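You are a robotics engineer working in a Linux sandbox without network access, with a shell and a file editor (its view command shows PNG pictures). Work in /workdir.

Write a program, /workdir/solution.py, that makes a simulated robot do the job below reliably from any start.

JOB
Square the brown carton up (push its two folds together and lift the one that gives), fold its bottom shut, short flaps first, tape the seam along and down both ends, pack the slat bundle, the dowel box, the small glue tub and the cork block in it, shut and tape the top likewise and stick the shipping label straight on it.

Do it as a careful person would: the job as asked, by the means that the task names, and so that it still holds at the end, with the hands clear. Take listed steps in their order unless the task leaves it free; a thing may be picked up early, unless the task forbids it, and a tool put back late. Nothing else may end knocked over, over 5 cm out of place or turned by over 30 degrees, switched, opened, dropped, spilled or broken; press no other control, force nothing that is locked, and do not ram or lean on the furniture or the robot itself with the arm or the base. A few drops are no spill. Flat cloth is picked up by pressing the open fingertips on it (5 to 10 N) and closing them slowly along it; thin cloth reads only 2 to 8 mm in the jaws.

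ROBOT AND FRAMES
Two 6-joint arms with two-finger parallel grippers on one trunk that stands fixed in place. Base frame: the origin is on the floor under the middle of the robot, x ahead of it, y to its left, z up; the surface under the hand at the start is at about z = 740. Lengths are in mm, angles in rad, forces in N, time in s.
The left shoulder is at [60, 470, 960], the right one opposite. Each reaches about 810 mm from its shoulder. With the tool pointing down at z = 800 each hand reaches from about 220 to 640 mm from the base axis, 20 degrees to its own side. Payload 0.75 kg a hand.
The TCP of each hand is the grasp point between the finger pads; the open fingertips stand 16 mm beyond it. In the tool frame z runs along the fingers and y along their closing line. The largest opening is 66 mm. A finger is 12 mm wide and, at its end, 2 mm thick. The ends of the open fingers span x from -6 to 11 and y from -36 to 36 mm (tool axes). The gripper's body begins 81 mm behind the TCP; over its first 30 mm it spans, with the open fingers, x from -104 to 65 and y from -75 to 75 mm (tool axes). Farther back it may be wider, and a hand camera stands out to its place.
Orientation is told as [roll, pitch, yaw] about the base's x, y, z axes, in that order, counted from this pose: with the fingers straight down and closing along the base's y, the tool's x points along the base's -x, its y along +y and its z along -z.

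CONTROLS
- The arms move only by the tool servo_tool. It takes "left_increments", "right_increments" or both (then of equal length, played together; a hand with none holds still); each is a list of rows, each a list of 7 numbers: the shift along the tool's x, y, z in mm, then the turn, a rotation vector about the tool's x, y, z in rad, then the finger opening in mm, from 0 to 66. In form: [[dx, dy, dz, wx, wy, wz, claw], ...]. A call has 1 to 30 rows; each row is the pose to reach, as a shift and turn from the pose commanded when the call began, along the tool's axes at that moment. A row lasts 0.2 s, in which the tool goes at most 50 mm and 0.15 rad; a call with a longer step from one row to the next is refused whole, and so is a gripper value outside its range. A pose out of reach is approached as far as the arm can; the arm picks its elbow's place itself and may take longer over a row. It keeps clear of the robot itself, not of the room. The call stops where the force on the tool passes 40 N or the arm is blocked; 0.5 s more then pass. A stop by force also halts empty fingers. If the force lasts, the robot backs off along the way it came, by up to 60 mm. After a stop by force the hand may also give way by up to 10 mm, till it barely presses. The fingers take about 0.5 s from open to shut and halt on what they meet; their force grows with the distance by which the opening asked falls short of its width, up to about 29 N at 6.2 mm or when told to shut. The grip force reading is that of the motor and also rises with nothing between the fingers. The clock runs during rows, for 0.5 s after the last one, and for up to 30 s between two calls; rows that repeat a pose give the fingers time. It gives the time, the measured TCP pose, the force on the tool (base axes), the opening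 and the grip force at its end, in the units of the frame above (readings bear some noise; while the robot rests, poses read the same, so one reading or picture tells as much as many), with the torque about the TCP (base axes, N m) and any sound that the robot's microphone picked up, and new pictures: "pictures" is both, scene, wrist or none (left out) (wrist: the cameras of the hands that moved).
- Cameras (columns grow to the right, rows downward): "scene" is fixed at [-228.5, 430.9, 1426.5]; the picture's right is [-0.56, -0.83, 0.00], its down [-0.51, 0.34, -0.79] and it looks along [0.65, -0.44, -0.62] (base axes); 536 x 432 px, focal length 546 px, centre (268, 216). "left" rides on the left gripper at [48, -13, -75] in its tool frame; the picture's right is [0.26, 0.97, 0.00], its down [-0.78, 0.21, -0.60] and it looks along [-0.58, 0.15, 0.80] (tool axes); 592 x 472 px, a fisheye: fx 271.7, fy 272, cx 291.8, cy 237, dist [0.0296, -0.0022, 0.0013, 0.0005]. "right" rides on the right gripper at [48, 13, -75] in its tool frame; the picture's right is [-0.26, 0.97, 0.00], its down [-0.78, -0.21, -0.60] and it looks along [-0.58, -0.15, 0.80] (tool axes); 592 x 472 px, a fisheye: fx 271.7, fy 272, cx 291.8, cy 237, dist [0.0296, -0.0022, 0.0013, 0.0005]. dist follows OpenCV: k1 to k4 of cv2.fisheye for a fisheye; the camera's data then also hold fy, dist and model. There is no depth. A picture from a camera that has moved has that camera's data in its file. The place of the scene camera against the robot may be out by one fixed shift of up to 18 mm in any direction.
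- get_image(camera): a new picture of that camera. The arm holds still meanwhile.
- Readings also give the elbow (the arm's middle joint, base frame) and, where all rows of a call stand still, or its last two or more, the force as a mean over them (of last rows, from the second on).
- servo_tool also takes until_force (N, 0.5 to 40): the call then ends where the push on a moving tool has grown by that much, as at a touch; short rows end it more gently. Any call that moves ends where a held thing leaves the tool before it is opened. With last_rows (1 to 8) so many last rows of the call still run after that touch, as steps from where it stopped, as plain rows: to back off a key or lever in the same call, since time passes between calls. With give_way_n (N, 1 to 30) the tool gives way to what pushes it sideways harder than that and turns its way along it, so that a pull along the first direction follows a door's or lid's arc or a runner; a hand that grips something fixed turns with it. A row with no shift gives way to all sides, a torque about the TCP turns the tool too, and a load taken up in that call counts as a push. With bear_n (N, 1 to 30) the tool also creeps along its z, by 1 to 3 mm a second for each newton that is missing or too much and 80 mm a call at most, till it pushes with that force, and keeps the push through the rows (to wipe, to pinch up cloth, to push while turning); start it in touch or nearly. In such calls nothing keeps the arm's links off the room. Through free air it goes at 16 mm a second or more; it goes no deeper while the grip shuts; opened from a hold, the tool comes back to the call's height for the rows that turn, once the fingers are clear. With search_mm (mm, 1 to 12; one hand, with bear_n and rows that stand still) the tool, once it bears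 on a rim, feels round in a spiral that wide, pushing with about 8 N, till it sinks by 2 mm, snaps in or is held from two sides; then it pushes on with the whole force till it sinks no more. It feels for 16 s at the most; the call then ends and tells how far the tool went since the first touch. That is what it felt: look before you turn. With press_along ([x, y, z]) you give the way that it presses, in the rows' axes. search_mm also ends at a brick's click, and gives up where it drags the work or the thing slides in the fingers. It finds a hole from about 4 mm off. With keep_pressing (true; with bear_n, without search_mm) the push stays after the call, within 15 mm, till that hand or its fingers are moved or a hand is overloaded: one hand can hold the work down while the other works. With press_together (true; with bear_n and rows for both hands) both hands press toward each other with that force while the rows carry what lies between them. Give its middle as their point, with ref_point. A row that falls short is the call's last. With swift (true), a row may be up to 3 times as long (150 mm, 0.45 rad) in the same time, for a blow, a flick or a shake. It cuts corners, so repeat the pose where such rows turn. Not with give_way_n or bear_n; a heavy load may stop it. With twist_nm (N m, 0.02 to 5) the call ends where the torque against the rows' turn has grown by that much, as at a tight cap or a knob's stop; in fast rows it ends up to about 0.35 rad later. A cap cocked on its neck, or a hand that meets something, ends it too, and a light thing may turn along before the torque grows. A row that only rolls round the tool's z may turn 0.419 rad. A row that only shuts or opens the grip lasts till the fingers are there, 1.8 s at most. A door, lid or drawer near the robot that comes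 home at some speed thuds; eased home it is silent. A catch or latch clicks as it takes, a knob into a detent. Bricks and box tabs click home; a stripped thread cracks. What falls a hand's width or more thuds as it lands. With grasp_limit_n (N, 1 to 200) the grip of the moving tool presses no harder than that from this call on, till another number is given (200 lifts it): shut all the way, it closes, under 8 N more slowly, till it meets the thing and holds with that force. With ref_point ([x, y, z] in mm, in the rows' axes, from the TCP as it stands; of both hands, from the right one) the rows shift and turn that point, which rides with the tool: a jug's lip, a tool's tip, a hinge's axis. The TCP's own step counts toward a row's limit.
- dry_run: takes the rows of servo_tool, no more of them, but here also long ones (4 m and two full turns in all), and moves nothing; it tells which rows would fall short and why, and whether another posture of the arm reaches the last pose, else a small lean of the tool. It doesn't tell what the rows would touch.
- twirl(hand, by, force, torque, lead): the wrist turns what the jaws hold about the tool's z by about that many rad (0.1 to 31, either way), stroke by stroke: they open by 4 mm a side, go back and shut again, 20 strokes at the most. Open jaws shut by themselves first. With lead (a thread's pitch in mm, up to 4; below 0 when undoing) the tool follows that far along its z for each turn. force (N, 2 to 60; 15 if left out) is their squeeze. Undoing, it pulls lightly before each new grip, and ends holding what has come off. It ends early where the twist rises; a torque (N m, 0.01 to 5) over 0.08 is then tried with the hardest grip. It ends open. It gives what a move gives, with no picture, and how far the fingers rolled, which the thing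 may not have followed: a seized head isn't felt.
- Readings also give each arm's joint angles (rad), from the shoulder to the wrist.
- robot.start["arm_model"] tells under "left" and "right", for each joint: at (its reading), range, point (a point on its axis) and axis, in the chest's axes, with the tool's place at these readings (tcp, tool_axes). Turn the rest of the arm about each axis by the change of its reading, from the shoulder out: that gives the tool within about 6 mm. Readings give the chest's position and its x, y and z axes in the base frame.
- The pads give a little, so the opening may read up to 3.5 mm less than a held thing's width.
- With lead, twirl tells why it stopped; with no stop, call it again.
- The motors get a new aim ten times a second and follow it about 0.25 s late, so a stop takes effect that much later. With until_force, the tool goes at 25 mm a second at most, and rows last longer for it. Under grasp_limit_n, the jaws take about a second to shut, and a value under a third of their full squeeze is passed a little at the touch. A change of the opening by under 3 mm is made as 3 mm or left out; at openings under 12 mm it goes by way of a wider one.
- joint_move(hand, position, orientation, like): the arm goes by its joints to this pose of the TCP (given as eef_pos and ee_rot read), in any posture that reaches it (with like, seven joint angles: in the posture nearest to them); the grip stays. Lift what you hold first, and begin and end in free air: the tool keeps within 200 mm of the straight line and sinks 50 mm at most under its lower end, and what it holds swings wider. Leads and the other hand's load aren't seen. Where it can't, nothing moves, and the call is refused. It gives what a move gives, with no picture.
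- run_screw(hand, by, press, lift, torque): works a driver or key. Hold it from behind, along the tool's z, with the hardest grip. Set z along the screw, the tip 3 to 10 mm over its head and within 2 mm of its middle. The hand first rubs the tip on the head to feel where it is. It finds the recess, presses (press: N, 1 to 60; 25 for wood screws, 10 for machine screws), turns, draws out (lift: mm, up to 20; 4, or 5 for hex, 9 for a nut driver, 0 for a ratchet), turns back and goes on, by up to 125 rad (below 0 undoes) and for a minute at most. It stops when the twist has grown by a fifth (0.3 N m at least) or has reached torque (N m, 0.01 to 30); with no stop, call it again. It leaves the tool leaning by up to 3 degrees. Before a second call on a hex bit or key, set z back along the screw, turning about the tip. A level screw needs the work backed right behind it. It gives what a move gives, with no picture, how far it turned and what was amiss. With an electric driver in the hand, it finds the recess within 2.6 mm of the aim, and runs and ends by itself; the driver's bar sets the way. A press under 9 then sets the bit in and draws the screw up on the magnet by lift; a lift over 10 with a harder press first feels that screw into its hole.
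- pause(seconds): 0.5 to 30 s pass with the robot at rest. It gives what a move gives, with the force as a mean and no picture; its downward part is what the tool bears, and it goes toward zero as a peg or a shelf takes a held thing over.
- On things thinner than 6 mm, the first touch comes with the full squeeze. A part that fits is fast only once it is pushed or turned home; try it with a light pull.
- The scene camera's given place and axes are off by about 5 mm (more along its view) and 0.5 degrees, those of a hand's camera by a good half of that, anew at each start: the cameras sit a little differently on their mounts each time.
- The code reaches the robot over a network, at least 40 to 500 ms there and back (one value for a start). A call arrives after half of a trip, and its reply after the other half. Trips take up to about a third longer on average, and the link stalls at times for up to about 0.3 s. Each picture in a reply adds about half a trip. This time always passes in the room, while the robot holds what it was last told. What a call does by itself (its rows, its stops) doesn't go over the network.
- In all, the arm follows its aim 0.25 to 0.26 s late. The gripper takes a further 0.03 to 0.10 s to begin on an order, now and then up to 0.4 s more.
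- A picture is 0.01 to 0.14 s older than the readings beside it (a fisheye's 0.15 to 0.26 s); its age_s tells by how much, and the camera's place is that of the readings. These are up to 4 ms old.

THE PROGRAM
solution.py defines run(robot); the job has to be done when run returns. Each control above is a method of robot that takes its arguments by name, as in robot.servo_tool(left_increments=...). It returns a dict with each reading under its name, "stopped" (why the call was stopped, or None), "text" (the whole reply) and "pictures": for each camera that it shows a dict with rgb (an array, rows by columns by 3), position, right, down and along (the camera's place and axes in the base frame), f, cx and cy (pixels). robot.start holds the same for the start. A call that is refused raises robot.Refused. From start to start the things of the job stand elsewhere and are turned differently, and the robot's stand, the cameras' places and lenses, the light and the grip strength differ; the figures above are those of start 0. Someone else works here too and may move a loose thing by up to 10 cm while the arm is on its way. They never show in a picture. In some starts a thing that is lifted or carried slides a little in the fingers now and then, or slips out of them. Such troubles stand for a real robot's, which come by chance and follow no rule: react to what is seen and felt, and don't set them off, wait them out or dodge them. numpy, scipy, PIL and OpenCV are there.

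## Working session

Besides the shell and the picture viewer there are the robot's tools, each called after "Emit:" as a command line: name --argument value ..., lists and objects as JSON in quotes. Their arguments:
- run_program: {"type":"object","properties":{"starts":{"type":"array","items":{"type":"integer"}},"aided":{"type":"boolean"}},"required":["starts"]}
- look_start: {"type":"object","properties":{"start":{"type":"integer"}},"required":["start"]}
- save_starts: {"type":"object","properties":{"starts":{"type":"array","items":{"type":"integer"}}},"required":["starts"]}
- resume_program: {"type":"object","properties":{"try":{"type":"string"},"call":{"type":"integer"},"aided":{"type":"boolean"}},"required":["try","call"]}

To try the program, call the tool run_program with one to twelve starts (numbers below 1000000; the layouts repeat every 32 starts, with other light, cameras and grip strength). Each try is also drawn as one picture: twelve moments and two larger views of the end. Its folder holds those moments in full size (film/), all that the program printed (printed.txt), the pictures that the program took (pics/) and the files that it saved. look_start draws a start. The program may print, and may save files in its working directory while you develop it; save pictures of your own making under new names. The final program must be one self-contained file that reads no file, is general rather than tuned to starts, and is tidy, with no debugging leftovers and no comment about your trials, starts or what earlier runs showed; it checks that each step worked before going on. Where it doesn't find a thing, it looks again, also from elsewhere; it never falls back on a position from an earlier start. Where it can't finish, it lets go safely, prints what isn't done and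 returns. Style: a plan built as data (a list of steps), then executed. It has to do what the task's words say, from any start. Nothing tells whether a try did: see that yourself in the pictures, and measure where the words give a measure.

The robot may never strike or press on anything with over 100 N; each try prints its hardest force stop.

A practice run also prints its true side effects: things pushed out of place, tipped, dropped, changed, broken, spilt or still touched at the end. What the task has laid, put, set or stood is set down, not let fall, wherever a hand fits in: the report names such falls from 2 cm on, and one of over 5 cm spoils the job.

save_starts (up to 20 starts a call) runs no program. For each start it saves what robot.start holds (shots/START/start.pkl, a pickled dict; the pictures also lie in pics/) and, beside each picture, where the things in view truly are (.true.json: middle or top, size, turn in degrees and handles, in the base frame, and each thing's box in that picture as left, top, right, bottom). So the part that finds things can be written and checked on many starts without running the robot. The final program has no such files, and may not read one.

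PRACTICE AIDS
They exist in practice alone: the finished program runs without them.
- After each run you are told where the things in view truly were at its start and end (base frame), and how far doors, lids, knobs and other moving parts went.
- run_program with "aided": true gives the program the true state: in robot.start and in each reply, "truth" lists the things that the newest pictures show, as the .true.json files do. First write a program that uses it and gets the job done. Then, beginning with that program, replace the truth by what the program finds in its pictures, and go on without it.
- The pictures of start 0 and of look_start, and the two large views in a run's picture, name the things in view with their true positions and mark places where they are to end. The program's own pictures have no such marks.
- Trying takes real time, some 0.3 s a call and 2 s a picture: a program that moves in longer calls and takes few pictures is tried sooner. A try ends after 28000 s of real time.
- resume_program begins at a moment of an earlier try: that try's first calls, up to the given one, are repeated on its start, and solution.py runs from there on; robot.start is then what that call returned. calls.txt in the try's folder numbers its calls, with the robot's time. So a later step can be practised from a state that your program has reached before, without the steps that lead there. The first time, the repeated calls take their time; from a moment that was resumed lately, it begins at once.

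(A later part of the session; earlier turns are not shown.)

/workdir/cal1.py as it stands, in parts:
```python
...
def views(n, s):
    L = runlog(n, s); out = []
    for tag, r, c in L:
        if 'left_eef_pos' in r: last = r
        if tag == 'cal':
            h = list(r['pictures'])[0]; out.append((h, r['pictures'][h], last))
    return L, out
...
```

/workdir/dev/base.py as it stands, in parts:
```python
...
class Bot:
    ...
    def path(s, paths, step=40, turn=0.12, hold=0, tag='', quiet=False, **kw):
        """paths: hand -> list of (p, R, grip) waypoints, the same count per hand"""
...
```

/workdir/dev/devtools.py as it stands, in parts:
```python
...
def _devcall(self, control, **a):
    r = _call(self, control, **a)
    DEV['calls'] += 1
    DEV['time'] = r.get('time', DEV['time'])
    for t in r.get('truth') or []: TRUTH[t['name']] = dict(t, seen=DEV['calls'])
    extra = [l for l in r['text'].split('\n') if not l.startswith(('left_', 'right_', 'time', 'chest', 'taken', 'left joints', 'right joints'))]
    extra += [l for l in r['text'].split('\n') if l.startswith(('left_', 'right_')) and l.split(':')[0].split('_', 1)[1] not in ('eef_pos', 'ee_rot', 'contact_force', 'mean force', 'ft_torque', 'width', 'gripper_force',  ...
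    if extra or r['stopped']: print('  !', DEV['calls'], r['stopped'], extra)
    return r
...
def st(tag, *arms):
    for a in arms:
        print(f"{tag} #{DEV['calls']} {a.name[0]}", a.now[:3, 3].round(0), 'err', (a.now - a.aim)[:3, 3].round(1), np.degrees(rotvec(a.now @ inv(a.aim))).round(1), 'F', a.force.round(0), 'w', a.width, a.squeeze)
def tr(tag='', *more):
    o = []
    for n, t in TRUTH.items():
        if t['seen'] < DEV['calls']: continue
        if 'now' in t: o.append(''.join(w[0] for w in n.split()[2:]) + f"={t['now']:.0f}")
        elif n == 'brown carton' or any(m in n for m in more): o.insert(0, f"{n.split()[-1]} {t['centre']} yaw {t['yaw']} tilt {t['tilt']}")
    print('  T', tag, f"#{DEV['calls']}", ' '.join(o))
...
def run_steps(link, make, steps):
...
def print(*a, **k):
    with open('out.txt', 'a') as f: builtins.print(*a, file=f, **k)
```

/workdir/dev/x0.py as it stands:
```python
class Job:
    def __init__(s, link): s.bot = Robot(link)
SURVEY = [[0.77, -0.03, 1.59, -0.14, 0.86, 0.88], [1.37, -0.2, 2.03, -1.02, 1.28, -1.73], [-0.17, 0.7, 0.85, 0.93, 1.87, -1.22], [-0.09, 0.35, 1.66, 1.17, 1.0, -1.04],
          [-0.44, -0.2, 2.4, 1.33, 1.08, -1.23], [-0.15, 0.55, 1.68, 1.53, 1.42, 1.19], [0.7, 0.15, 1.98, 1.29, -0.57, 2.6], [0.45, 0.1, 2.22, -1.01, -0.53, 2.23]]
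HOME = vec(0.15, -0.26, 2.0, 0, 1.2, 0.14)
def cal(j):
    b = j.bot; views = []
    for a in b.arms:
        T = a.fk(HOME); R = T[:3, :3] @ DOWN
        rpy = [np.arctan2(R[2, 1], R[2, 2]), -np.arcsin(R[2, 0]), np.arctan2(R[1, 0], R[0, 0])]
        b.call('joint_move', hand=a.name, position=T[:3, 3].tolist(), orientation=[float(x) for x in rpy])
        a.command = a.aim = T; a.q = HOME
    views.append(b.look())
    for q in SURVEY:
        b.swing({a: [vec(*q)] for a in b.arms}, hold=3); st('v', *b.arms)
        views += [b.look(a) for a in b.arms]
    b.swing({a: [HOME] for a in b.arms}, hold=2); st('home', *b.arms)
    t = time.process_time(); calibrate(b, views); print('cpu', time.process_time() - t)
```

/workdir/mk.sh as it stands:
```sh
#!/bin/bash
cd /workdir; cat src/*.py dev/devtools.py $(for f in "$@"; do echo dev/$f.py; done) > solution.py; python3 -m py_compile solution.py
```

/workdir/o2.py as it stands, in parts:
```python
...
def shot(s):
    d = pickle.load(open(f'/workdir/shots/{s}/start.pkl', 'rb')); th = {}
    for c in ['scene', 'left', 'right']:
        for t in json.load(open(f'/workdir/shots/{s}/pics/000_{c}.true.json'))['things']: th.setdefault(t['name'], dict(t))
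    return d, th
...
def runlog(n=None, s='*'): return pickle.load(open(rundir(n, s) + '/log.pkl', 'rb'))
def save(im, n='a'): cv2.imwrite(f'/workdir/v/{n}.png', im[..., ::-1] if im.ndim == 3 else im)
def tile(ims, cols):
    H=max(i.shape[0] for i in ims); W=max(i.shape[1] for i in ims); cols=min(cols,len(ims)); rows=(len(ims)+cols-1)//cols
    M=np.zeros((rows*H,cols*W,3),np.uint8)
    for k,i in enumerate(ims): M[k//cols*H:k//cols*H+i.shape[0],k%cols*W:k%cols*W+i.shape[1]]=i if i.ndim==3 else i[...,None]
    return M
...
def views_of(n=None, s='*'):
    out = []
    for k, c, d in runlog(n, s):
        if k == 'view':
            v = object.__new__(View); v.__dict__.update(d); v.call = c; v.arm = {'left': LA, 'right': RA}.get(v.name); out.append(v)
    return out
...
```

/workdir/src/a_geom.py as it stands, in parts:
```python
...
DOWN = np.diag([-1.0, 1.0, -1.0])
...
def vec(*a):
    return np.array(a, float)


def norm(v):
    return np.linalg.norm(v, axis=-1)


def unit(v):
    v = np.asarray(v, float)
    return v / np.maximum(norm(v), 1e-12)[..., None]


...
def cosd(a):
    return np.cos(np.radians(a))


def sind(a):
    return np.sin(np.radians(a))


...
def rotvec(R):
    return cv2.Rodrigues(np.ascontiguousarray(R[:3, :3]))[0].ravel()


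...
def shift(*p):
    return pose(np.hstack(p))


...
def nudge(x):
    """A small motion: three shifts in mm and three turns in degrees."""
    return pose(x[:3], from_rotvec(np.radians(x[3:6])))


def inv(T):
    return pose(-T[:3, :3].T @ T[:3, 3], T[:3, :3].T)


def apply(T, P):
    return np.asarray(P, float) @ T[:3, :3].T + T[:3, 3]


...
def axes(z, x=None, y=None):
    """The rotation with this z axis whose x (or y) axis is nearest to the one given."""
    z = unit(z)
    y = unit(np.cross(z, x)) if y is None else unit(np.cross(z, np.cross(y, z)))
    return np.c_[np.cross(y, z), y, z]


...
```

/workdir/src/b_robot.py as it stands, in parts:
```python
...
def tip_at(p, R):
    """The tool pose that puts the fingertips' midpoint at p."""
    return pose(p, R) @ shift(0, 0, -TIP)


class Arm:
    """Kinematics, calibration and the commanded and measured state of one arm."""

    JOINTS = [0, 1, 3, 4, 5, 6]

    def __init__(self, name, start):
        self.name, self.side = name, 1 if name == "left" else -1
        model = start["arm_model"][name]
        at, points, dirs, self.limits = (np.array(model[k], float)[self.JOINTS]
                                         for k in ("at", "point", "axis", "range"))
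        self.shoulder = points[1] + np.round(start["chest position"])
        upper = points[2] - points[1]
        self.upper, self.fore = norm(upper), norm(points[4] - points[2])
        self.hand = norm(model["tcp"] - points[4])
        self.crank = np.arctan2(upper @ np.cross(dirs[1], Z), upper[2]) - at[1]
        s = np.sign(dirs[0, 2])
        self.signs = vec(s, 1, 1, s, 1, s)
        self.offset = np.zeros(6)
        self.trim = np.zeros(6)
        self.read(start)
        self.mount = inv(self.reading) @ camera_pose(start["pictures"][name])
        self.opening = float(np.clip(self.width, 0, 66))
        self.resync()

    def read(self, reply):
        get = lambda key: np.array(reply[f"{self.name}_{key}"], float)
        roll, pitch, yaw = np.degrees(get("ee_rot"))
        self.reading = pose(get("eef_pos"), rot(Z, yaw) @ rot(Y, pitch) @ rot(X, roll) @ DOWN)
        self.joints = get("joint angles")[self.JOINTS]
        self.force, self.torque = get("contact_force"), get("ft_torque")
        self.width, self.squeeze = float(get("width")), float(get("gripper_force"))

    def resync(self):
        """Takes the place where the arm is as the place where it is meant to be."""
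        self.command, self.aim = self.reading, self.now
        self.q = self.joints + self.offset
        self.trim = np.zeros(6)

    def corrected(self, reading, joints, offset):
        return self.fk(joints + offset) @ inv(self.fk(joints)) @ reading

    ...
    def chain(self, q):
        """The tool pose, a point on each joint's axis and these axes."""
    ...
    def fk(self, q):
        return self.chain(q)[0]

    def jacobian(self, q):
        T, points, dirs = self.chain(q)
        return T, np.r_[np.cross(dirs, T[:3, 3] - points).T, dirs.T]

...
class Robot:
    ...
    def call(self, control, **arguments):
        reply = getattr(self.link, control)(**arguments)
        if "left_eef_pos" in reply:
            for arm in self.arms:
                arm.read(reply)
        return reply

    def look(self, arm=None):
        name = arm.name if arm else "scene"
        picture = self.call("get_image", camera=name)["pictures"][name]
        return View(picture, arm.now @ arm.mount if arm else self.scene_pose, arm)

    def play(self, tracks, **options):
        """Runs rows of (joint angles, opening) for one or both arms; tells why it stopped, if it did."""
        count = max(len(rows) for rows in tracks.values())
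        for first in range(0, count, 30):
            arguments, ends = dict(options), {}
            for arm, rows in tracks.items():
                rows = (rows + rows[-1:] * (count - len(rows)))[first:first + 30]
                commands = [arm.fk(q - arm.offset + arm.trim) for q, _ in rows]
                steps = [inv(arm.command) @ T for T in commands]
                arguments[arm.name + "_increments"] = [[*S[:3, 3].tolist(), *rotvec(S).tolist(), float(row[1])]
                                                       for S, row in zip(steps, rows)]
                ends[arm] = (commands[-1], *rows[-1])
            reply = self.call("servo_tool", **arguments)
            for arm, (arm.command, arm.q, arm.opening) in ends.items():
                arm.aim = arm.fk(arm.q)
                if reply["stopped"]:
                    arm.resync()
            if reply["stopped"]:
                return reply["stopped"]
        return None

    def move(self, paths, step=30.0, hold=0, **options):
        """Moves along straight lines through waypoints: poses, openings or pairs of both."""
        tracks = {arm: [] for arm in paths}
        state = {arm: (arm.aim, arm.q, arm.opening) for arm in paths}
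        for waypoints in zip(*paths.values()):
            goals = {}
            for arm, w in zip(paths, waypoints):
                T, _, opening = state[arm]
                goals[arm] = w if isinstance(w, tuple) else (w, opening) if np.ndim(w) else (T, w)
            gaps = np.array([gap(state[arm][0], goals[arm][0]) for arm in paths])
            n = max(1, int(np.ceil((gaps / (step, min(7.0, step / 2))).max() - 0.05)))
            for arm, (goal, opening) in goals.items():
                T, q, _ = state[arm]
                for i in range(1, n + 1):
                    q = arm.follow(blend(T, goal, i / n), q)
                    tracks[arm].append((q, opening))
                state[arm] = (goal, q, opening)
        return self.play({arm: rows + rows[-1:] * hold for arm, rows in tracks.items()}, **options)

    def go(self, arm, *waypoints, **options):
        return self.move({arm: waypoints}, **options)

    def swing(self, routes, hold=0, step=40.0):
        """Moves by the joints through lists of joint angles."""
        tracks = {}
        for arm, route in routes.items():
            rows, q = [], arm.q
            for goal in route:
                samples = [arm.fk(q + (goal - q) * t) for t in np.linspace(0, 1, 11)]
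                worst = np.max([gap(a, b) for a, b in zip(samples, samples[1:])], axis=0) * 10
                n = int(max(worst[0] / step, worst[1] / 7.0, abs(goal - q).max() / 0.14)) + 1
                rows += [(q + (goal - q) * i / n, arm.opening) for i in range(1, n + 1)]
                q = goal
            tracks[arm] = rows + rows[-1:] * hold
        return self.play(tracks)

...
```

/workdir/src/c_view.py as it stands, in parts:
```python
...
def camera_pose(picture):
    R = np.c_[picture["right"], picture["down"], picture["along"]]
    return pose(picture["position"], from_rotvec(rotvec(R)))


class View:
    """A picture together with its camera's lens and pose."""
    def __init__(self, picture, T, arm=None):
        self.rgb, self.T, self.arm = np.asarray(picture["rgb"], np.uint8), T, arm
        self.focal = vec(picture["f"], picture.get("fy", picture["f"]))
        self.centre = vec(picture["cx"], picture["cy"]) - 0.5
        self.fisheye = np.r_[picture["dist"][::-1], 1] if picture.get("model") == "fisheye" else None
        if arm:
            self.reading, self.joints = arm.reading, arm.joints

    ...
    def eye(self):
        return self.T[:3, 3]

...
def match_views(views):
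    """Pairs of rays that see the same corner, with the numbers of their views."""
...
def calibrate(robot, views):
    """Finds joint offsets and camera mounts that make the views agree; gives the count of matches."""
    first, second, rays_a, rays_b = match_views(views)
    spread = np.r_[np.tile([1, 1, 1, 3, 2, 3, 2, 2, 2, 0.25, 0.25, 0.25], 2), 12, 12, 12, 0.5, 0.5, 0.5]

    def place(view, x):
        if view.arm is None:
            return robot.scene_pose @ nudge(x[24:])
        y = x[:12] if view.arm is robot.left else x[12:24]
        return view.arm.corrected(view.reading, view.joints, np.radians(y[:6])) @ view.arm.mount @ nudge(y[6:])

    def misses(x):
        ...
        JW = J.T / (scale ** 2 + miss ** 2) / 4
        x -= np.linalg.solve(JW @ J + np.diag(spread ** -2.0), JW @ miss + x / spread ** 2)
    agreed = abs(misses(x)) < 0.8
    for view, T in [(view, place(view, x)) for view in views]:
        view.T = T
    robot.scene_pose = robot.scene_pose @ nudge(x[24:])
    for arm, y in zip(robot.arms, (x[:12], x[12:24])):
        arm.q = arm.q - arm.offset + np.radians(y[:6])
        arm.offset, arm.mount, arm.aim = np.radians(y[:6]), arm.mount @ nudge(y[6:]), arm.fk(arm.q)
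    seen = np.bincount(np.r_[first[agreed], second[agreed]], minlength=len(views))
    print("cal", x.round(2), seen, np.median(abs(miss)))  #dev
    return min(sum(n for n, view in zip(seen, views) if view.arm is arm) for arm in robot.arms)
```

View /workdir/v/a.png

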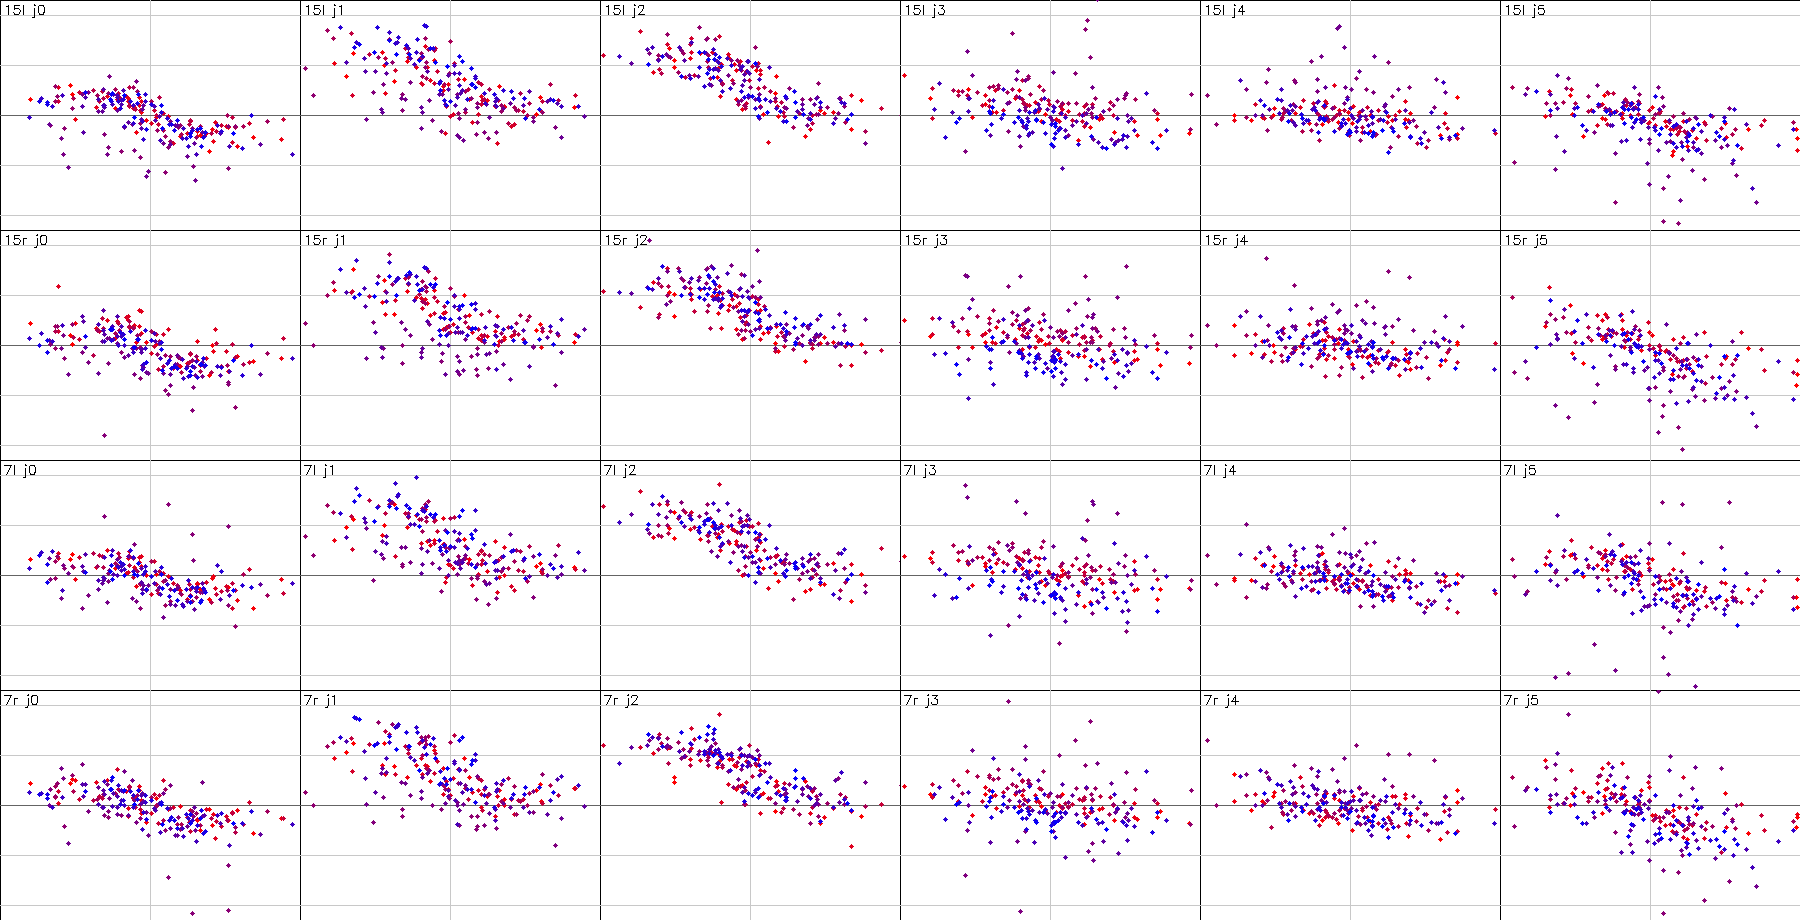

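```bash
cd /workdir; cat > id1.py <<'EOF'
from o2 import *
def grav(A, q):
    T, pts, axs = A.chain(q)
    ms = [(1, .8, pts[1] + (pts[2] - pts[1]) * .7), (2, .73, pts[2] + (pts[4] - pts[2]) * .63), (5, .7, apply(T, (-10, 0, -110)))]
    return np.array([sum(axs[i] @ np.cross(c - pts[i], vec(0, 0, -9.81 * m)) for k, m, c in ms if k >= i) / 1000 for i in range(6)])
for s in (15, 7):
  L = runlog(7, s)
  for h, A in (('left', LA), ('right', RA)):
    D = [d[h] for k, c, d in L if k == 'play']
    Js = np.array([A.jacobian(d['q'])[1] for d in D]); P = np.array([d['aim'][:3, 3] for d in D])
    E = np.array([np.r_[(d['now'] - d['aim'])[:3, 3], rotvec(d['now'] @ inv(d['aim']))] for d in D]); W = vec(1, 1, 1, 200, 200, 200)
    tau = np.array([J.T @ np.r_[d['force'] / 1000, d['torque']] for J, d in zip(Js, D)]); G = np.array([grav(A, d['q']) for d in D])
    tw = lambda x: np.c_[x[:3] + np.cross(np.radians(x[3:6]), P - P[0]), np.tile(np.radians(x[3:6]), (len(P), 1))]
    f1 = lambda x: ((np.einsum('nij,nj->ni', Js, np.radians(tau * x[6:12] + G * x[12:])) + tw(x) - E) * W).ravel()
    x = least_squares(f1, np.zeros(18), loss='soft_l1').x; r = f1(x).reshape(-1, 6); print(s, h, 'D', x[:6], 'deg/Nm', x[6:12].round(3), 'grav', x[13:], 'res', np.median(abs(r), 0) * 1.5)
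    def f2(x):
        e = np.zeros(6); o = []
        for d, g in zip(D, G):
            w = x[6:12] + x[12:18] * abs(g); e = np.clip(e - np.degrees(d['rows'][-1] - d['q0']), -w, w); o.append(e + g * x[18:])
        return np.r_[((np.einsum('nij,nj->ni', Js, np.radians(o)) + tw(x) - E) * W).ravel(), x[12:]]
    x = least_squares(f2, np.r_[x[:6], [.3] * 6, [0] * 12], loss='soft_l1').x; print('     D', x[:6], 'fric', x[6:12], x[13:17], 'grav', x[19:23], 'res', np.median(abs(f2(x)[:-12].reshape(-1, 6)), 0) * 1.5)
    if s == 15 and h == 'left': print(r[:260].reshape(13, 20, 6).mean(1).T)
EOF
python3 id1.py
```

```text
15 left D [-0.45  0.3  -0.46  0.01  0.11 -0.02] deg/Nm [ 0.28  0.51  0.2   0.15 -0.12  3.33] grav [ 0.12  0.15  0.65  0.56 -0.55] res [1.43 1.7  1.97 0.73 1.07 1.12]
     D [-0.56  0.23 -0.88  0.04  0.18 -0.  ] fric [0.3  0.11 0.38 0.12 0.05 0.19] [ 0.08  0.03 -0.    0.09] grav [0.14 0.16 0.64 0.43] res [0.96 0.92 0.84 0.63 0.65 0.62]
[[-0.68  0.24  0.8   0.03  0.39  0.17  0.    0.1   0.5   0.2  -0.41 -0.71 -0.54]
 [-0.04  0.37 -0.67  0.8   0.93 -0.39  0.26 -0.6   0.23  0.3  -0.2  -0.76  0.19]
 [ 0.6  -0.3  -1.25 -0.24 -0.4   1.04  0.02 -1.37  0.85  0.69  0.64  0.38 -0.26]
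 [-0.06 -0.07  0.23 -0.51  0.15 -0.45  0.05 -0.2  -0.11  0.38 -0.32  0.29  0.1 ]
 [ 0.   -0.04  0.71  0.43 -0.03 -0.16 -0.06  0.31 -0.34 -0.16 -0.08  0.05  0.21]
 [-0.07  0.28 -0.36  0.22 -0.11 -0.23  0.31  0.06  0.52  0.19  0.16 -0.24 -0.24]]
15 right D [-0.66 -0.31 -0.63  0.01  0.07 -0.02] deg/Nm [ 0.28  0.5   0.2   0.06 -0.17  3.83] grav [ 0.12  0.16  0.73  0.57 -0.21] res [1.53 1.98 1.74 0.66 0.9  1.19]
     D [-0.59 -0.21 -0.72  0.    0.08 -0.03] fric [0.29 0.18 0.22 0.09 0.03 0.25] [0.07 0.07 0.06 0.08] grav [0.15 0.17 0.78 0.52] res [1.02 1.02 1.05 0.55 0.63 0.71]
7 left D [-0.2   0.37 -0.23  0.01  0.07 -0.01] deg/Nm [ 0.25  0.48  0.23  0.15 -0.15  2.94] grav [0.13 0.16 0.64 0.5  0.71] res [1.38 1.57 1.83 0.75 0.97 1.18]
     D [-0.34  0.34 -0.63  0.04  0.13 -0.01] fric [0.26 0.18 0.41 0.1  0.04 0.2 ] [0.07 0.01 0.04 0.16] grav [0.15 0.16 0.6  0.41] res [1.1  1.09 1.06 0.54 0.62 0.56]
7 right D [-0.34 -0.1  -0.26  0.01  0.04 -0.01] deg/Nm [ 0.27  0.49  0.18  0.15 -0.1   2.99] grav [0.13 0.16 0.78 0.41 0.45] res [1.48 1.5  1.75 0.72 0.94 1.22]
     D [-0.43 -0.13 -0.45  0.01  0.08 -0.03] fric [0.31 0.13 0.35 0.1  0.   0.26] [0.08 0.03 0.05 0.3 ] grav [0.16 0.17 0.81 0.41] res [0.85 0.88 1.06 0.56 0.61 0.55]
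```

```bash
cd /workdir
cat > cal4.py <<'EOF'
from o2 import *
exec(open('id1.py').read().split('for s in')[0])
for s in (15, 24):
    res, _ = pickle.load(open(f'v/ba{s}.pkl', 'rb')); d, th = shot(s); A = {h: Arm(h, d) for h in ('left', 'right')}; views = []
    for h, c, last, _ in res:
        A[h].read(last); v = View(c, camera_pose(c), A[h]); v.g = grav(A[h], v.joints); v.c = c; views.append(v)
    print('mount spread', np.std([(inv(v.reading) @ v.T)[:3, 3] for v in views[:26]], 0), np.mean([(inv(v.reading) @ v.T)[:3, 3] for v in views[:26]], 0), A['left'].mount[:3, 3], A['left'].upper, A['left'].fore, A['left'].hand)
    f = f'v/m{s}.pkl'
    if not os.path.exists(f): pickle.dump(match_views(views), open(f, 'wb'))
    first, second, ra, rb = pickle.load(open(f, 'rb'))
    for name, ex in (('plain', [0] * 8), ('flex', [.2, .2, 1, 1, 0, 0, 0, 0]), ('links', [0, 0, 0, 0, 3, 3, 3, 0]), ('lens', [0] * 7 + [1]), ('all', [.2, .2, 1, 1, 3, 3, 3, 1])):
        spread = np.tile(np.r_[1, 1, 1, 3, 2, 3, 2, 2, 2, .25, .25, .25, np.maximum(ex, 1e-4)], 2)
        def place(v, x):
            y = x[:20] if v.arm.name == 'left' else x[20:]; a = v.arm; o = y[:6].copy(); o[1:5] += y[12:16] * (v.g[1:5] - (5.5, 3.2, 0, 0))
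            T, P, _ = a.chain(v.joints + np.radians(o)); T = shift(unit(P[2] - P[1]) * y[16] + unit(P[4] - P[2]) * y[17] + Z * y[18]) @ T
            return T @ inv(a.fk(v.joints)) @ v.T @ nudge(y[6:12])
        isl = np.array([v.arm.name == 'left' for v in views])
        def lens(r, k):
            t = np.arccos(r[:, 2]) * (1 + k / 100); return np.c_[unit(r[:, :2]) * np.sin(t)[:, None], np.cos(t)]
        def geo(x):
            T = np.array([place(v, x) for v in views]); k = np.where(isl, x[19], x[39])
            return np.einsum("nij,nj->ni", T[first, :3, :3], lens(ra, k[first])), np.einsum("nij,nj->ni", T[second, :3, :3], lens(rb, k[second])), T[first, :3, 3], T[second, :3, 3]
        def misses(x):
            a, b, p, q = geo(x); na, nb = np.cross(p - q, a), np.cross(p - q, b)
            return 272 * (na * b).sum(1) / np.sqrt((na ** 2 + nb ** 2).sum(1) + 1)
        x = np.zeros(40)
        for scale in (20, 8, 3, 1.2, .6, .5, .5, .5, .5):
            miss = misses(x); J = np.array([misses(x + .01 * e) - miss for e in np.eye(40)]).T / .01; JW = J.T / (scale ** 2 + miss ** 2) / 4
            x -= np.linalg.solve(JW @ J + np.diag(spread ** -2.), JW @ miss + x / spread ** 2)
        a, b, p, q = geo(x); n = np.cross(a, b); P = p + a * ((np.cross(q - p, b) * n).sum(1) / (n * n).sum(1))[:, None]; P = P[(abs(miss) < .6) & (norm(n) > .25)]
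        hs = [np.median(P[norm(P - vec(*th[k]['centre'][:2], z)) < r, 2]) - z for k, z, r in (('shipping label', 815, 45), ('dowel box', 774, 25), ('small glue tub', 774, 20), ('slat bundle', 770, 20), ('cork block', 768, 25))]
        print(s, name, len(miss), 'med', np.median(abs(miss)).round(3), 'dz', np.array(hs)); print(x.reshape(2, 20)[:, :20 if name != 'plain' else 12]) if name in ('plain', 'all') else 0
EOF
time python3 cal4.py 2>&1 | grep -v -i -e warn -e ret
```

```text
mount spread [0.57 0.43 0.21] [ 48.16 -12.75 -74.3 ] [ 48.61 -12.41 -73.94] 305.79249500273875 300.025348929053 199.75132039613655
15 plain 34725 med 0.22 dz [ 0.55  0.4   0.11 -0.45  0.02]
[[ 1.34  0.37 -0.73 -1.71 -1.21 -2.67  0.48  1.27  4.88  0.1   0.08  0.14]
 [ 0.53  0.35 -0.26 -3.22  1.09  3.63  1.29  3.15 -2.52 -0.07  0.14  0.15]]
15 flex 34725 med 0.214 dz [-1.27  0.05 -1.45 -1.5  -1.56]
15 links 34725 med 0.215 dz [ 2.18 -0.71 -0.52 -0.68 -0.54]
15 lens 34725 med 0.219 dz [ 0.51  0.39  0.13 -0.45  0.02]
15 all 34725 med 0.21 dz [ 0.82 -0.87 -1.5  -0.47 -1.39]
[[ 1.12  0.25 -0.56 -1.73 -1.23 -2.79  0.45  0.95  5.45  0.09  0.1   0.13  0.01  0.02  0.16  0.09  0.4   1.66  0.05  0.12]
 [ 0.4   0.38 -0.26 -3.24  1.09  3.53  1.4   2.61 -1.89 -0.08  0.12  0.14 -0.   -0.03  0.07  0.06  0.78  1.5  -0.04  0.05]]
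mount spread [0.22 0.32 0.15] [ 48.07 -12.78 -73.82] [ 47.93 -13.11 -73.96] 305.82199070701245 299.97826587938 199.74751562910615
24 plain 35830 med 0.248 dz [2.28 2.65 0.57 1.63 2.09]
[[-0.42 -0.26 -0.02  2.34 -0.35 -2.69  0.15 -0.52  1.06 -0.2   0.02 -0.13]
 [ 0.2  -0.03 -0.03 -2.18  1.67  3.07 -1.58 -1.66 -1.14  0.07 -0.07  0.01]]
24 flex 35830 med 0.218 dz [2.5  1.06 0.03 0.96 1.43]
24 links 35830 med 0.216 dz [ 2.29  0.67 -0.96  0.47  2.11]
24 lens 35830 med 0.245 dz [3.5  2.5  0.51 1.78 1.83]
24 all 35830 med 0.207 dz [ 2.75  0.12 -1.27  0.12  0.31]
[[-0.32  0.23 -0.39  2.46 -0.4  -2.33  0.11  1.01  0.11 -0.16 -0.04 -0.05 -0.01 -0.05 -0.3  -0.09 -1.41 -1.61 -0.11  0.28]
 [ 0.35 -0.09  0.13 -2.21  1.68  2.99 -1.84 -0.93 -1.56  0.08 -0.06  0.05  0.01  0.04  0.25  0.28 -1.15  0.75  0.12  0.16]]
real	1m19.063s
user	1m31.283s
sys	0m1.913s
```

```bash
cd /workdir; python3 - <<'EOF'
import re
p='src/b_robot.py'; s=open(p).read()
s=s.replace('''        self.mount = inv(self.reading) @ camera_pose(start["pictures"][name])
''','''        self.mount = inv(self.reading) @ camera_pose(start["pictures"][name])
        self.mount_error = np.eye(4)
        self.load = (0.0, vec(0, 0, 0))
''')
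s=s.replace('''        self.command, self.aim = self.reading, self.now
        self.q = self.joints + self.offset
        self.trim = np.zeros(6)
''','''        self.q, self.aim = self.joints + self.offset, self.now
        self.trim, self.drag, self.sent = np.zeros(6), np.zeros(6), self.q
        self.command = self.motor_pose(self.q)

    def motor_pose(self, q):
        """The pose to ask for so that, sagging and dragging, the joints come to q."""
        T, points, dirs = self.chain(q)
        masses = ((1, 0.8, 0.3 * points[1] + 0.7 * points[2]), (2, 0.73, 0.37 * points[2] + 0.63 * points[4]),
                  (5, 0.7, apply(T, (-10, 0, -110))), (5, self.load[0], apply(T, self.load[1])))
        weight = np.zeros(6)
        for last, kg, centre in masses:
            lever = (centre - points)[:last + 1]
            weight[:last + 1] += 0.00981 * kg * (lever[:, 0] * dirs[:last + 1, 1] - lever[:, 1] * dirs[:last + 1, 0])
        q = q + self.trim
        self.drag, self.sent = np.clip(self.drag + (q - self.sent) / 0.001, -1, 1), q
        friction = (self.FRICTION + self.LOAD_FRICTION * abs(weight)) * self.drag
        return self.fk(q - self.offset + np.radians(friction - self.SAG * weight))
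''')
s=s.replace('''    JOINTS = [0, 1, 3, 4, 5, 6]
''','''    JOINTS = [0, 1, 3, 4, 5, 6]
    SAG = vec(0, 0.15, 0.165, 0.7, 0.45, 3.0)  # degrees per N m
    FRICTION = vec(0.29, 0.15, 0.34, 0.11, 0.03, 0.22)  # degrees
    LOAD_FRICTION = vec(0, 0.075, 0.035, 0, 0.15, 0)  # degrees per N m
''')
s=s.replace("commands = [arm.fk(q - arm.offset + arm.trim) for q, _ in rows]","commands = [arm.motor_pose(q) for q, _ in rows]")
s=s.replace('''        return View(picture, arm.now @ arm.mount if arm else self.scene_pose, arm)
''','''        if arm is None:
            return View(picture, self.scene_pose)
        return View(picture, arm.corrected(camera_pose(picture), arm.joints, arm.offset) @ arm.mount_error, arm)

    def jump(self, arm, q):
        """Moves through free air by an absolute order, after which the commanded pose is known exactly."""
        arm.trim = np.zeros(6)
        T = arm.motor_pose(q)
        R = T[:3, :3] @ DOWN
        angles = vec(np.arctan2(R[2, 1], R[2, 2]), -np.arcsin(R[2, 0]), np.arctan2(R[1, 0], R[0, 0]))
        self.call("joint_move", hand=arm.name, position=T[:3, 3].tolist(), orientation=angles.tolist(),
                  like=np.insert(q, 2, 0).tolist())
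        arm.command, arm.q, arm.aim = T, q, arm.fk(q)
''')
s=s.replace("min(7.0, step / 2)","min(6.0, step / 2)").replace("worst[1] / 7.0","worst[1] / 6.0").replace("step=40.0","step=34.0")
open(p,'w').write(s)
p='src/c_view.py'; s=open(p).read()
s=s.replace("self.reading, self.joints = arm.reading, arm.joints","self.reading, self.joints = camera_pose(picture), arm.joints")
s=s.replace("@ view.arm.mount @ nudge(y[6:])","@ nudge(y[6:])").replace("3, 2, 3, 2, 2, 2, 0.25","3, 2, 3, 2, 2, 4, 0.25")
s=s.replace("arm.offset, arm.mount, arm.aim = np.radians(y[:6]), arm.mount @ nudge(y[6:]), arm.fk(arm.q)","arm.offset, arm.mount_error, arm.aim, arm.sent = np.radians(y[:6]), nudge(y[6:]), arm.fk(arm.q), arm.q")
open(p,'w').write(s)
p='dev/x0.py'; s=open(p).read()
s=re.sub(r"    for a in b.arms:\n        T = a.fk.*?a.q = HOME\n","    for a in b.arms: b.jump(a, HOME)\n",s,flags=re.S)
open(p,'w').write(s)
EOF
cat > dev/x1.py <<'EOF'
def touch(j):
    b = j.bot; L, R = b.arms
    for pl, pr in (((330, 250), (320, -230)), ((530, 270), (620, -170))):
        at = lambda z: {L: [(tip_at(vec(*pl, z), DOWN), 0)], R: [(tip_at(vec(*pr, z), axes(vec(.2, .15, -1), x=-X)), 0)]}
        b.move(at(850)); b.move(at(760))
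        for z in (750, 745, 740, 735, 730): b.move(at(z), step=3); st(z, L, R)
        b.move(at(850))
def square(j):
    b = j.bot; L, R = b.arms
    RR = axes(vec(0, 0.7, -1), x=-Z)
    RL = axes(vec(0, 0.3, -1), x=-Y)
    b.move({L: [(tip_at(vec(433, 215, 850), RL), 50), tip_at(vec(433, 208, 755), RL)], R: [(tip_at(vec(425, -215, 880), RR), 50), tip_at(vec(425, -200, 760), RR)]}, hold=2)
    st('a', L, R)
    b.move({L: [tip_at(vec(433, 206, 741), RL), tip_at(vec(433, 194, 741), RL)], R: [tip_at(vec(425, -198, 741), RR), tip_at(vec(425, -175, 741), RR)]}, step=4, hold=2)
    st('c', L, R); b.look(); b.look(L); b.look(R); tr()
    c = vec(425, -35, 741)
    for a in (5, 10, 25, 45, 70, 90):
        RR = axes(vec(0, 0.7 + a / 90, -1), x=-Z)
        b.go(R, tip_at(c + (140 - a / 8) * vec(0, -cosd(a), sind(a)), RR), step=8, hold=1); st(a, L, R); b.look(); tr(a)
def release(j):
    b = j.bot; L, R = b.arms
    b.go(R, shift(0, -100, 0) @ R.aim, step=10); b.look(); tr()
    b.call('pause', seconds=10); b.look(); tr()
def run(link): run_steps(link, Job, [cal, touch, square, release])
EOF
./mk.sh x0 x1; cat > out.sh <<'EOF'
#!/bin/bash
cd /workdir; n=$(ls runs | tail -1 | cut -c1-3); for d in runs/${n}_*; do echo "== $d"; tail -${1:-60} $d/out.txt | cut -c1-${2:-170}; done
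EOF
chmod +x out.sh
```

```text
(no output)
```

Emit:
run_program --starts '[15]' --aided true

```text
start 15: the program ran to its end; ended at 109 s after 67 calls; force stops 1, the hardest at 51 N; side effects: pk carton left is still touched; picture: runs/008_start15/film.png
truly, at the start (base frame, mm): brown carton middle [433.0, 75.0, 742.0], turned -90.0 degrees; slat bundle middle [451.0, 364.0, 755.0], turned -178.0 degrees; brown carton inside top [393.0, 75.0, 818.0], turned -90.0 degrees; dowel box middle [431.0, 476.0, 757.0], turned 71.0 degrees; small glue tub middle [609.0, 54.0, 757.0], turned 3.0 degrees; cork block middle [610.0, 206.0, 754.0], turned 98.0 degrees; shipping label middle [493.0, -445.0, 815.0], turned -90.0 degrees; brown carton back bottom flap middle [349.0, -75.0, 751.0], turned to 0.0 degrees (shut 90.0, open 0.0); brown carton back wall middle [433.0, -75.0, 751.0], turned to 178.0 degrees (shut 90.0, open 0.0); brown carton left wall middle [433.0, 110.0, 748.0], turned to 2.0 degrees (shut 90.0, open 0.0); brown carton left top flap middle [513.0, 110.0, 748.0], turned to 0.0 degrees (shut 90.0, open 0.0); brown carton left bottom flap middle [353.0, 110.0, 748.0], turned to 0.0 degrees (shut 90.0, open 0.0); brown carton front bottom flap middle [349.0, 75.0, 742.0], turned to 0.0 degrees (shut 90.0, open 0.0); brown carton back top flap middle [517.0, -75.0, 751.0], turned to 0.0 degrees (shut 90.0, open 0.0); brown carton front top flap middle [517.0, 75.0, 742.0], turned to 0.0 degrees (shut 90.0, open 0.0); red tape gun middle [462.0, -291.0, 769.0], turned 10.0 degrees
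truly, at the end (base frame, mm): brown carton middle [433.0, 85.0, 742.0], turned -89.0 degrees; slat bundle middle [451.0, 364.0, 755.0], turned -178.0 degrees; brown carton inside top [393.0, 84.0, 818.0], turned -89.0 degrees; dowel box middle [431.0, 476.0, 757.0], turned 71.0 degrees; small glue tub middle [609.0, 54.0, 757.0], turned 3.0 degrees; cork block middle [610.0, 206.0, 754.0], turned 98.0 degrees; shipping label middle [493.0, -445.0, 815.0], turned -90.0 degrees; brown carton left wall middle [432.0, 120.0, 748.0], turned to 2.0 degrees (shut 90.0, open 0.0); brown carton left top flap middle [512.0, 121.0, 748.0], turned to 0.0 degrees (shut 90.0, open 0.0); brown carton left bottom flap middle [352.0, 119.0, 748.0], turned to 0.0 degrees (shut 90.0, open 0.0); brown carton right wall middle [436.0, -100.0, 744.0], turned to 2.0 degrees (shut 90.0, open 0.0); brown carton front top flap middle [517.0, 86.0, 742.0], turned to -0.0 degrees (shut 90.0, open 0.0); brown carton back wall middle [435.0, -65.0, 751.0], turned to 178.0 degrees (shut 90.0, open 0.0); brown carton front bottom flap middle [349.0, 84.0, 742.0], turned to 0.0 degrees (shut 90.0, open 0.0); brown carton back bottom flap middle [351.0, -66.0, 751.0], turned to 0.0 degrees (shut 90.0, open 0.0); brown carton right top flap middle [516.0, -99.0, 744.0], turned to -0.0 degrees (shut 90.0, open 0.0)
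truly, parts that move: brown carton back bottom flap turns from 90 (shut) to 0 (open) degrees: 0 at the start, 0 to 0 on the way, 0 at the end; brown carton back wall turns from 90 (shut) to 0 (open) degrees: 178 at the start, 178 to 178 on the way, 178 at the end; brown carton left wall turns from 90 (shut) to 0 (open) degrees: 2 at the start, 2 to 2 on the way, 2 at the end; brown carton left top flap turns from 90 (shut) to 0 (open) degrees: 0 at the start, 0 to 0 on the way, 0 at the end; brown carton left bottom flap turns from 90 (shut) to 0 (open) degrees: 0 at the start, 0 to 0 on the way, 0 at the end; brown carton front bottom flap turns from 90 (shut) to 0 (open) degrees: 0 at the start, 0 to 0 on the way, 0 at the end; brown carton back top flap turns from 90 (shut) to 0 (open) degrees: 0 at the start, 0 to 0 on the way, 0 at the end; brown carton front top flap turns from 90 (shut) to 0 (open) degrees: 0 at the start, 0 to 0 on the way, -0 at the end
```

```bash
cd /workdir; ./out.sh 58
```

```text
== runs/008_start15
730 #37 r [ 316. -229.  759.] err [0. 0. 0.] [0. 0. 0.] F [-0.  1.  1.] w 0.0 0.0
  ! 38 None ['stops so far: 1, the hardest at 51 N']
  ! 39 None ['stops so far: 1, the hardest at 51 N']
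  ! 40 None ['stops so far: 1, the hardest at 51 N']
  ! 41 None ['stops so far: 1, the hardest at 51 N']
750 #41 l [529. 272. 765.] err [-0.5  2.2 -0.7] [ 0.1 -0.1 -0.3] F [ 2. -1.  2.] w 0.0 25.2
750 #41 r [ 615. -180.  759.] err [-2.4 -7.2 -6.8] [-0.8  0.7 -0.2] F [-5. -2.  4.] w 0.0 0.1
  ! 42 None ['stops so far: 1, the hardest at 51 N']
745 #42 l [529. 272. 760.] err [-1.1  2.5 -1.5] [ 0.1 -0.  -0.3] F [ 0. -0.  2.] w 0.0 25.1
745 #42 r [ 615. -179.  759.] err [-2.  -6.9 -1.9] [-0.8  0.8 -0.3] F [-16.  -8.   9.] w 0.2 1.1
  ! 43 None ['stops so far: 1, the hardest at 51 N']
740 #43 l [529. 273. 758.] err [-1.3  2.8  1.6] [ 0.1 -0.  -0.3] F [-7.  2. 10.] w 0.0 24.6
740 #43 r [ 617. -177.  758.] err [ 0.  -5.2  2.8] [-0.4  0.4 -0.2] F [-7. -3. 10.] w 0.2 1.1
  ! 44 None ['stops so far: 1, the hardest at 51 N']
735 #44 l [529. 273. 758.] err [-1.1  2.8  6.6] [ 0.1 -0.  -0.3] F [-12.   4.  14.] w 0.0 24.7
735 #44 r [ 619. -177.  758.] err [ 1.9 -4.2  7.8] [-0.2  0.1 -0.2] F [-16.  -8.  13.] w 0.2 1.3
  ! 45 None ['stops so far: 1, the hardest at 51 N']
730 #45 l [529. 273. 757.] err [-0.9  2.8 11.4] [ 0.2  0.1 -0.3] F [-10.   3.  22.] w 0.0 25.3
730 #45 r [ 619. -176.  758.] err [ 2.6 -3.4 12.6] [-0.  -0.2 -0. ] F [-6. -2. 15.] w 0.5 1.1
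  ! 46 None ['stops so far: 1, the hardest at 51 N']
CK touch call 46 t=76
  ! 47 None ['stops so far: 1, the hardest at 51 N']
a #47 l [433. 204. 771.] err [-0.3  1.   0.5] [ 0.  -0.1  0. ] F [-4.  4.  4.] w 49.7 0.0
a #47 r [ 423. -208.  778.] err [-1.5  1.3  4.4] [-0.  -0.7  0.6] F [-5. -0.  9.] w 49.7 0.1
  ! 48 None ['stops so far: 1, the hardest at 51 N']
c #48 l [437. 200. 760.] err [ 3.5 10.3  3.5] [0.9 0.2 1.5] F [-10.  12.  12.] w 49.0 0.0
c #48 r [ 437. -187.  767.] err [11.9 -3.  13.3] [ 0.5 -2.  -0.6] F [-10.  -7.  22.] w 49.5 0.0
  T  #51 carton [432.0, 86.0, 743.0] yaw -89.0 tilt 1 bw=178 lw=2 ltf=0 lbf=0 ftf=-0 rtf=-0 rw=2 rbf=-0
  ! 52 None ['stops so far: 1, the hardest at 51 N']
5 #52 l [437. 199. 760.] err [ 3.6 10.   3.7] [0.9 0.2 1.5] F [-10.  11.  11.] w 49.0 0.2
5 #52 r [ 431. -189.  769.] err [ 6.  -5.1  3.5] [-0.3 -0.7 -0.5] F [4. 2. 1.] w 50.4 0.4
  T 5 #53 carton [433.0, 86.0, 742.0] yaw -89.0 tilt 0 bbf=0 bw=178 lw=2 ltf=0 lbf=0 rtf=-0 rw=2 rbf=-0
  ! 54 None ['stops so far: 1, the hardest at 51 N']
10 #54 l [437. 199. 760.] err [3.6 9.8 3.7] [0.9 0.2 1.5] F [-9. 11. 11.] w 49.0 0.1
10 #54 r [ 425. -186.  773.] err [-0.  -4.1 -4.8] [-0.7  0.5 -0.4] F [ 6.  4. -4.] w 50.1 0.0
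  T 10 #55 carton [433.0, 86.0, 742.0] yaw -89.0 tilt 0 bbf=0 bw=178 lw=2 ltf=0 lbf=0 rtf=-0 rw=2 rbf=-0
  ! 56 None ['stops so far: 1, the hardest at 51 N']
25 #56 l [437. 199. 760.] err [3.9 9.7 3.7] [0.9 0.2 1.5] F [-8. 11. 11.] w 49.0 0.0
25 #56 r [ 425. -174.  806.] err [ 0.3 -4.  -4.1] [-0.6  0.3 -0.4] F [ 6.  3. -5.] w 50.1 0.0
  T 25 #57 carton [433.0, 86.0, 742.0] yaw -89.0 tilt 0 bbf=0 bw=178 lw=2 ltf=0 lbf=0 ftf=-0 rtf=-0 rw=2 rbf=-0
  ! 58 None ['stops so far: 1, the hardest at 51 N']
45 #58 l [437. 199. 760.] err [4.1 9.4 3.8] [0.9 0.1 1.5] F [-8. 10. 10.] w 49.0 0.0
45 #58 r [ 425. -147.  842.] err [ 0.2 -4.4 -4.6] [-0.6  0.6 -0.3] F [ 0. -1. -4.] w 50.1 0.0
  T 45 #59 carton [433.0, 86.0, 742.0] yaw -89.0 tilt 0 bbf=0 bw=178 lw=2 ltf=0 lbf=0 ftf=-0 rtf=-0 rw=2 rbf=-0
  ! 60 None ['stops so far: 1, the hardest at 51 N']
70 #60 l [437. 199. 760.] err [3.9 9.1 3.6] [0.9 0.1 1.5] F [-6.  9. 10.] w 49.2 0.1
70 #60 r [425. -97. 868.] err [-0.4 -4.3 -5. ] [-0.6  0.7 -0.4] F [-6. -3.  3.] w 50.1 0.1
  T 70 #61 carton [433.0, 86.0, 742.0] yaw -89.0 tilt 0 bbf=0 bw=178 lw=2 ltf=0 lbf=0 fbf=0 ftf=-0 rw=2 rbf=-0
  ! 62 None ['stops so far: 1, the hardest at 51 N']
90 #62 l [437. 198. 760.] err [4.2 8.8 3.7] [0.8 0.1 1.5] F [-6.  8. 10.] w 49.2 0.0
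90 #62 r [424. -53. 872.] err [-0.4 -3.7 -6.2] [-0.8  0.8 -0.3] F [-5. -4.  2.] w 50.1 0.1
  T 90 #63 carton [433.0, 86.0, 742.0] yaw -89.0 tilt 0 bbf=0 bw=178 lw=2 ltf=0 lbf=0 fbf=0 ftf=-0 rw=2 rbf=-0
CK square call 63 t=96
  ! 64 None ['stops so far: 1, the hardest at 51 N']
  T  #65 carton [433.0, 86.0, 742.0] yaw -89.0 tilt 0 bbf=0 bw=178 lw=2 ltf=0 lbf=0 fbf=0 ftf=-0 rw=2 rbf=-0
  ! 66 None ['stops so far: 1, the hardest at 51 N']
  T  #67 carton [433.0, 85.0, 742.0] yaw -89.0 tilt 0 bbf=0 bw=178 lw=2 ltf=0 lbf=0 fbf=0 ftf=-0 rw=2 rbf=-0
CK release call 67 t=109
```

```bash
cd /workdir; sed -i "s/'taken', 'left joints'/'taken', 'stops so far', 'left joints'/" dev/devtools.py; grep -v '!.*None' runs/008_start15/out.txt | sed -n '11,32p' | cut -c1-220; rm -f v/a.png; python3 -c "
from o2 import *
vs=[v for v in views_of(8) if v.call in (49,50,51)]
save(tile([cv2.resize(vs[0].rgb[60:280,130:400],None,fx=2,fy=2)]+[v.rgb[:440] for v in vs[1:]],3))"
```

```text
v #21 l [548. 345. 975.] err [ 0.4  0.6 -0.7] [-0.  -0.1 -0.1] F [-7. -1.  2.] w 66.0 0.2
v #21 r [ 547. -344.  977.] err [-1.1  0.3  1.2] [-0.2 -0.1 -0. ] F [-7.  2.  1.] w 66.0 0.2
v #24 l [ 520.  215. 1021.] err [-1.2 -1.1 -3.2] [ 0.2  0.1 -0.2] F [ 7. -5. -1.] w 66.0 0.1
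v #24 r [ 523. -216. 1022.] err [ 1.   0.5 -2.5] [-0.3  0.1  0.4] F [ 6.  5. -2.] w 66.0 0.1
v #27 l [447. 188. 969.] err [-0.9 -0.3 -1.4] [0.3 0.1 0. ] F [ 6. -3. -3.] w 66.0 0.0
v #27 r [ 448. -189.  970.] err [ 0.5 -0.7 -0.1] [-0.1  0.2 -0.1] F [ 6.  2. -3.] w 66.0 0.0
home #30 l [ 373.  421. 1018.] err [ 0.5 -1.9 -1. ] [ 0.3  0.1 -0.1] F [-1. -2. -4.] w 66.0 0.0
home #30 r [ 372. -423. 1019.] err [-1. -0. -0.] [0.1 0.1 0. ] F [ 1.  1. -3.] w 66.0 0.1
cal [ 1.48  0.26 -0.79 -1.77 -1.13 -2.93 -0.33  1.43  5.08  0.12  0.19  0.17  0.38  0.09 -0.14 -3.22  1.11  3.64  1.19  2.47 -3.45 -0.18  0.18  0.14 -0.53  3.22  7.38 -0.31  0.51  0.52] [179 899 590 611 481 251 164 637 3
cpu 2.49821736
CK cal call 30 t=53
750 #33 l [328. 250. 766.] err [-1.8 -0.4  0.2] [0.  0.2 0.3] F [ 0. -0.  3.] w 0.0 24.8
750 #33 r [ 315. -232.  766.] err [-1.5  0.8  0.1] [0.1 0.3 0.3] F [1. 2. 4.] w 0.0 25.7
745 #34 l [328. 250. 760.] err [-2.  -0.4 -0.8] [-0.1  0.1  0.1] F [ 2. -2.  2.] w 0.0 24.9
745 #34 r [ 316. -232.  760.] err [-1.   0.6 -0.5] [0.  0.1 0.3] F [1. 1. 3.] w 0.0 25.4
740 #35 l [328. 250. 758.] err [-2.4 -0.1  1.8] [0.1 0.3 0. ] F [-1.  2. 10.] w 0.0 25.0
740 #35 r [ 316. -232.  759.] err [-1.3  0.2  3.1] [-0.1  0.1  0.4] F [-4. -6. 14.] w 0.0 24.9
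735 #36 l [328. 250. 757.] err [-2.  -0.   6.5] [-0.   0.2  0.1] F [-6.  5. 21.] w 0.0 25.2
735 #36 r [ 316. -232.  758.] err [-1.   0.4  7.8] [-0.3 -0.3  0.2] F [ -9. -10.  36.] w 0.0 25.1
  ! 37 stopped in row 2 (right hand): the force on the tool passed its limit at 51 N (the readings are from after the stop); the commanded pose is now the measured one ['stops so far: 1, the hardest at 51 N', 'stopped in
730 #37 l [327. 250. 758.] err [0. 0. 0.] [0. 0. 0.] F [ 2. -0.  4.] w 0.0 25.5
730 #37 r [ 316. -229.  759.] err [0. 0. 0.] [0. 0. 0.] F [-0.  1.  1.] w 0.0 0.0
```

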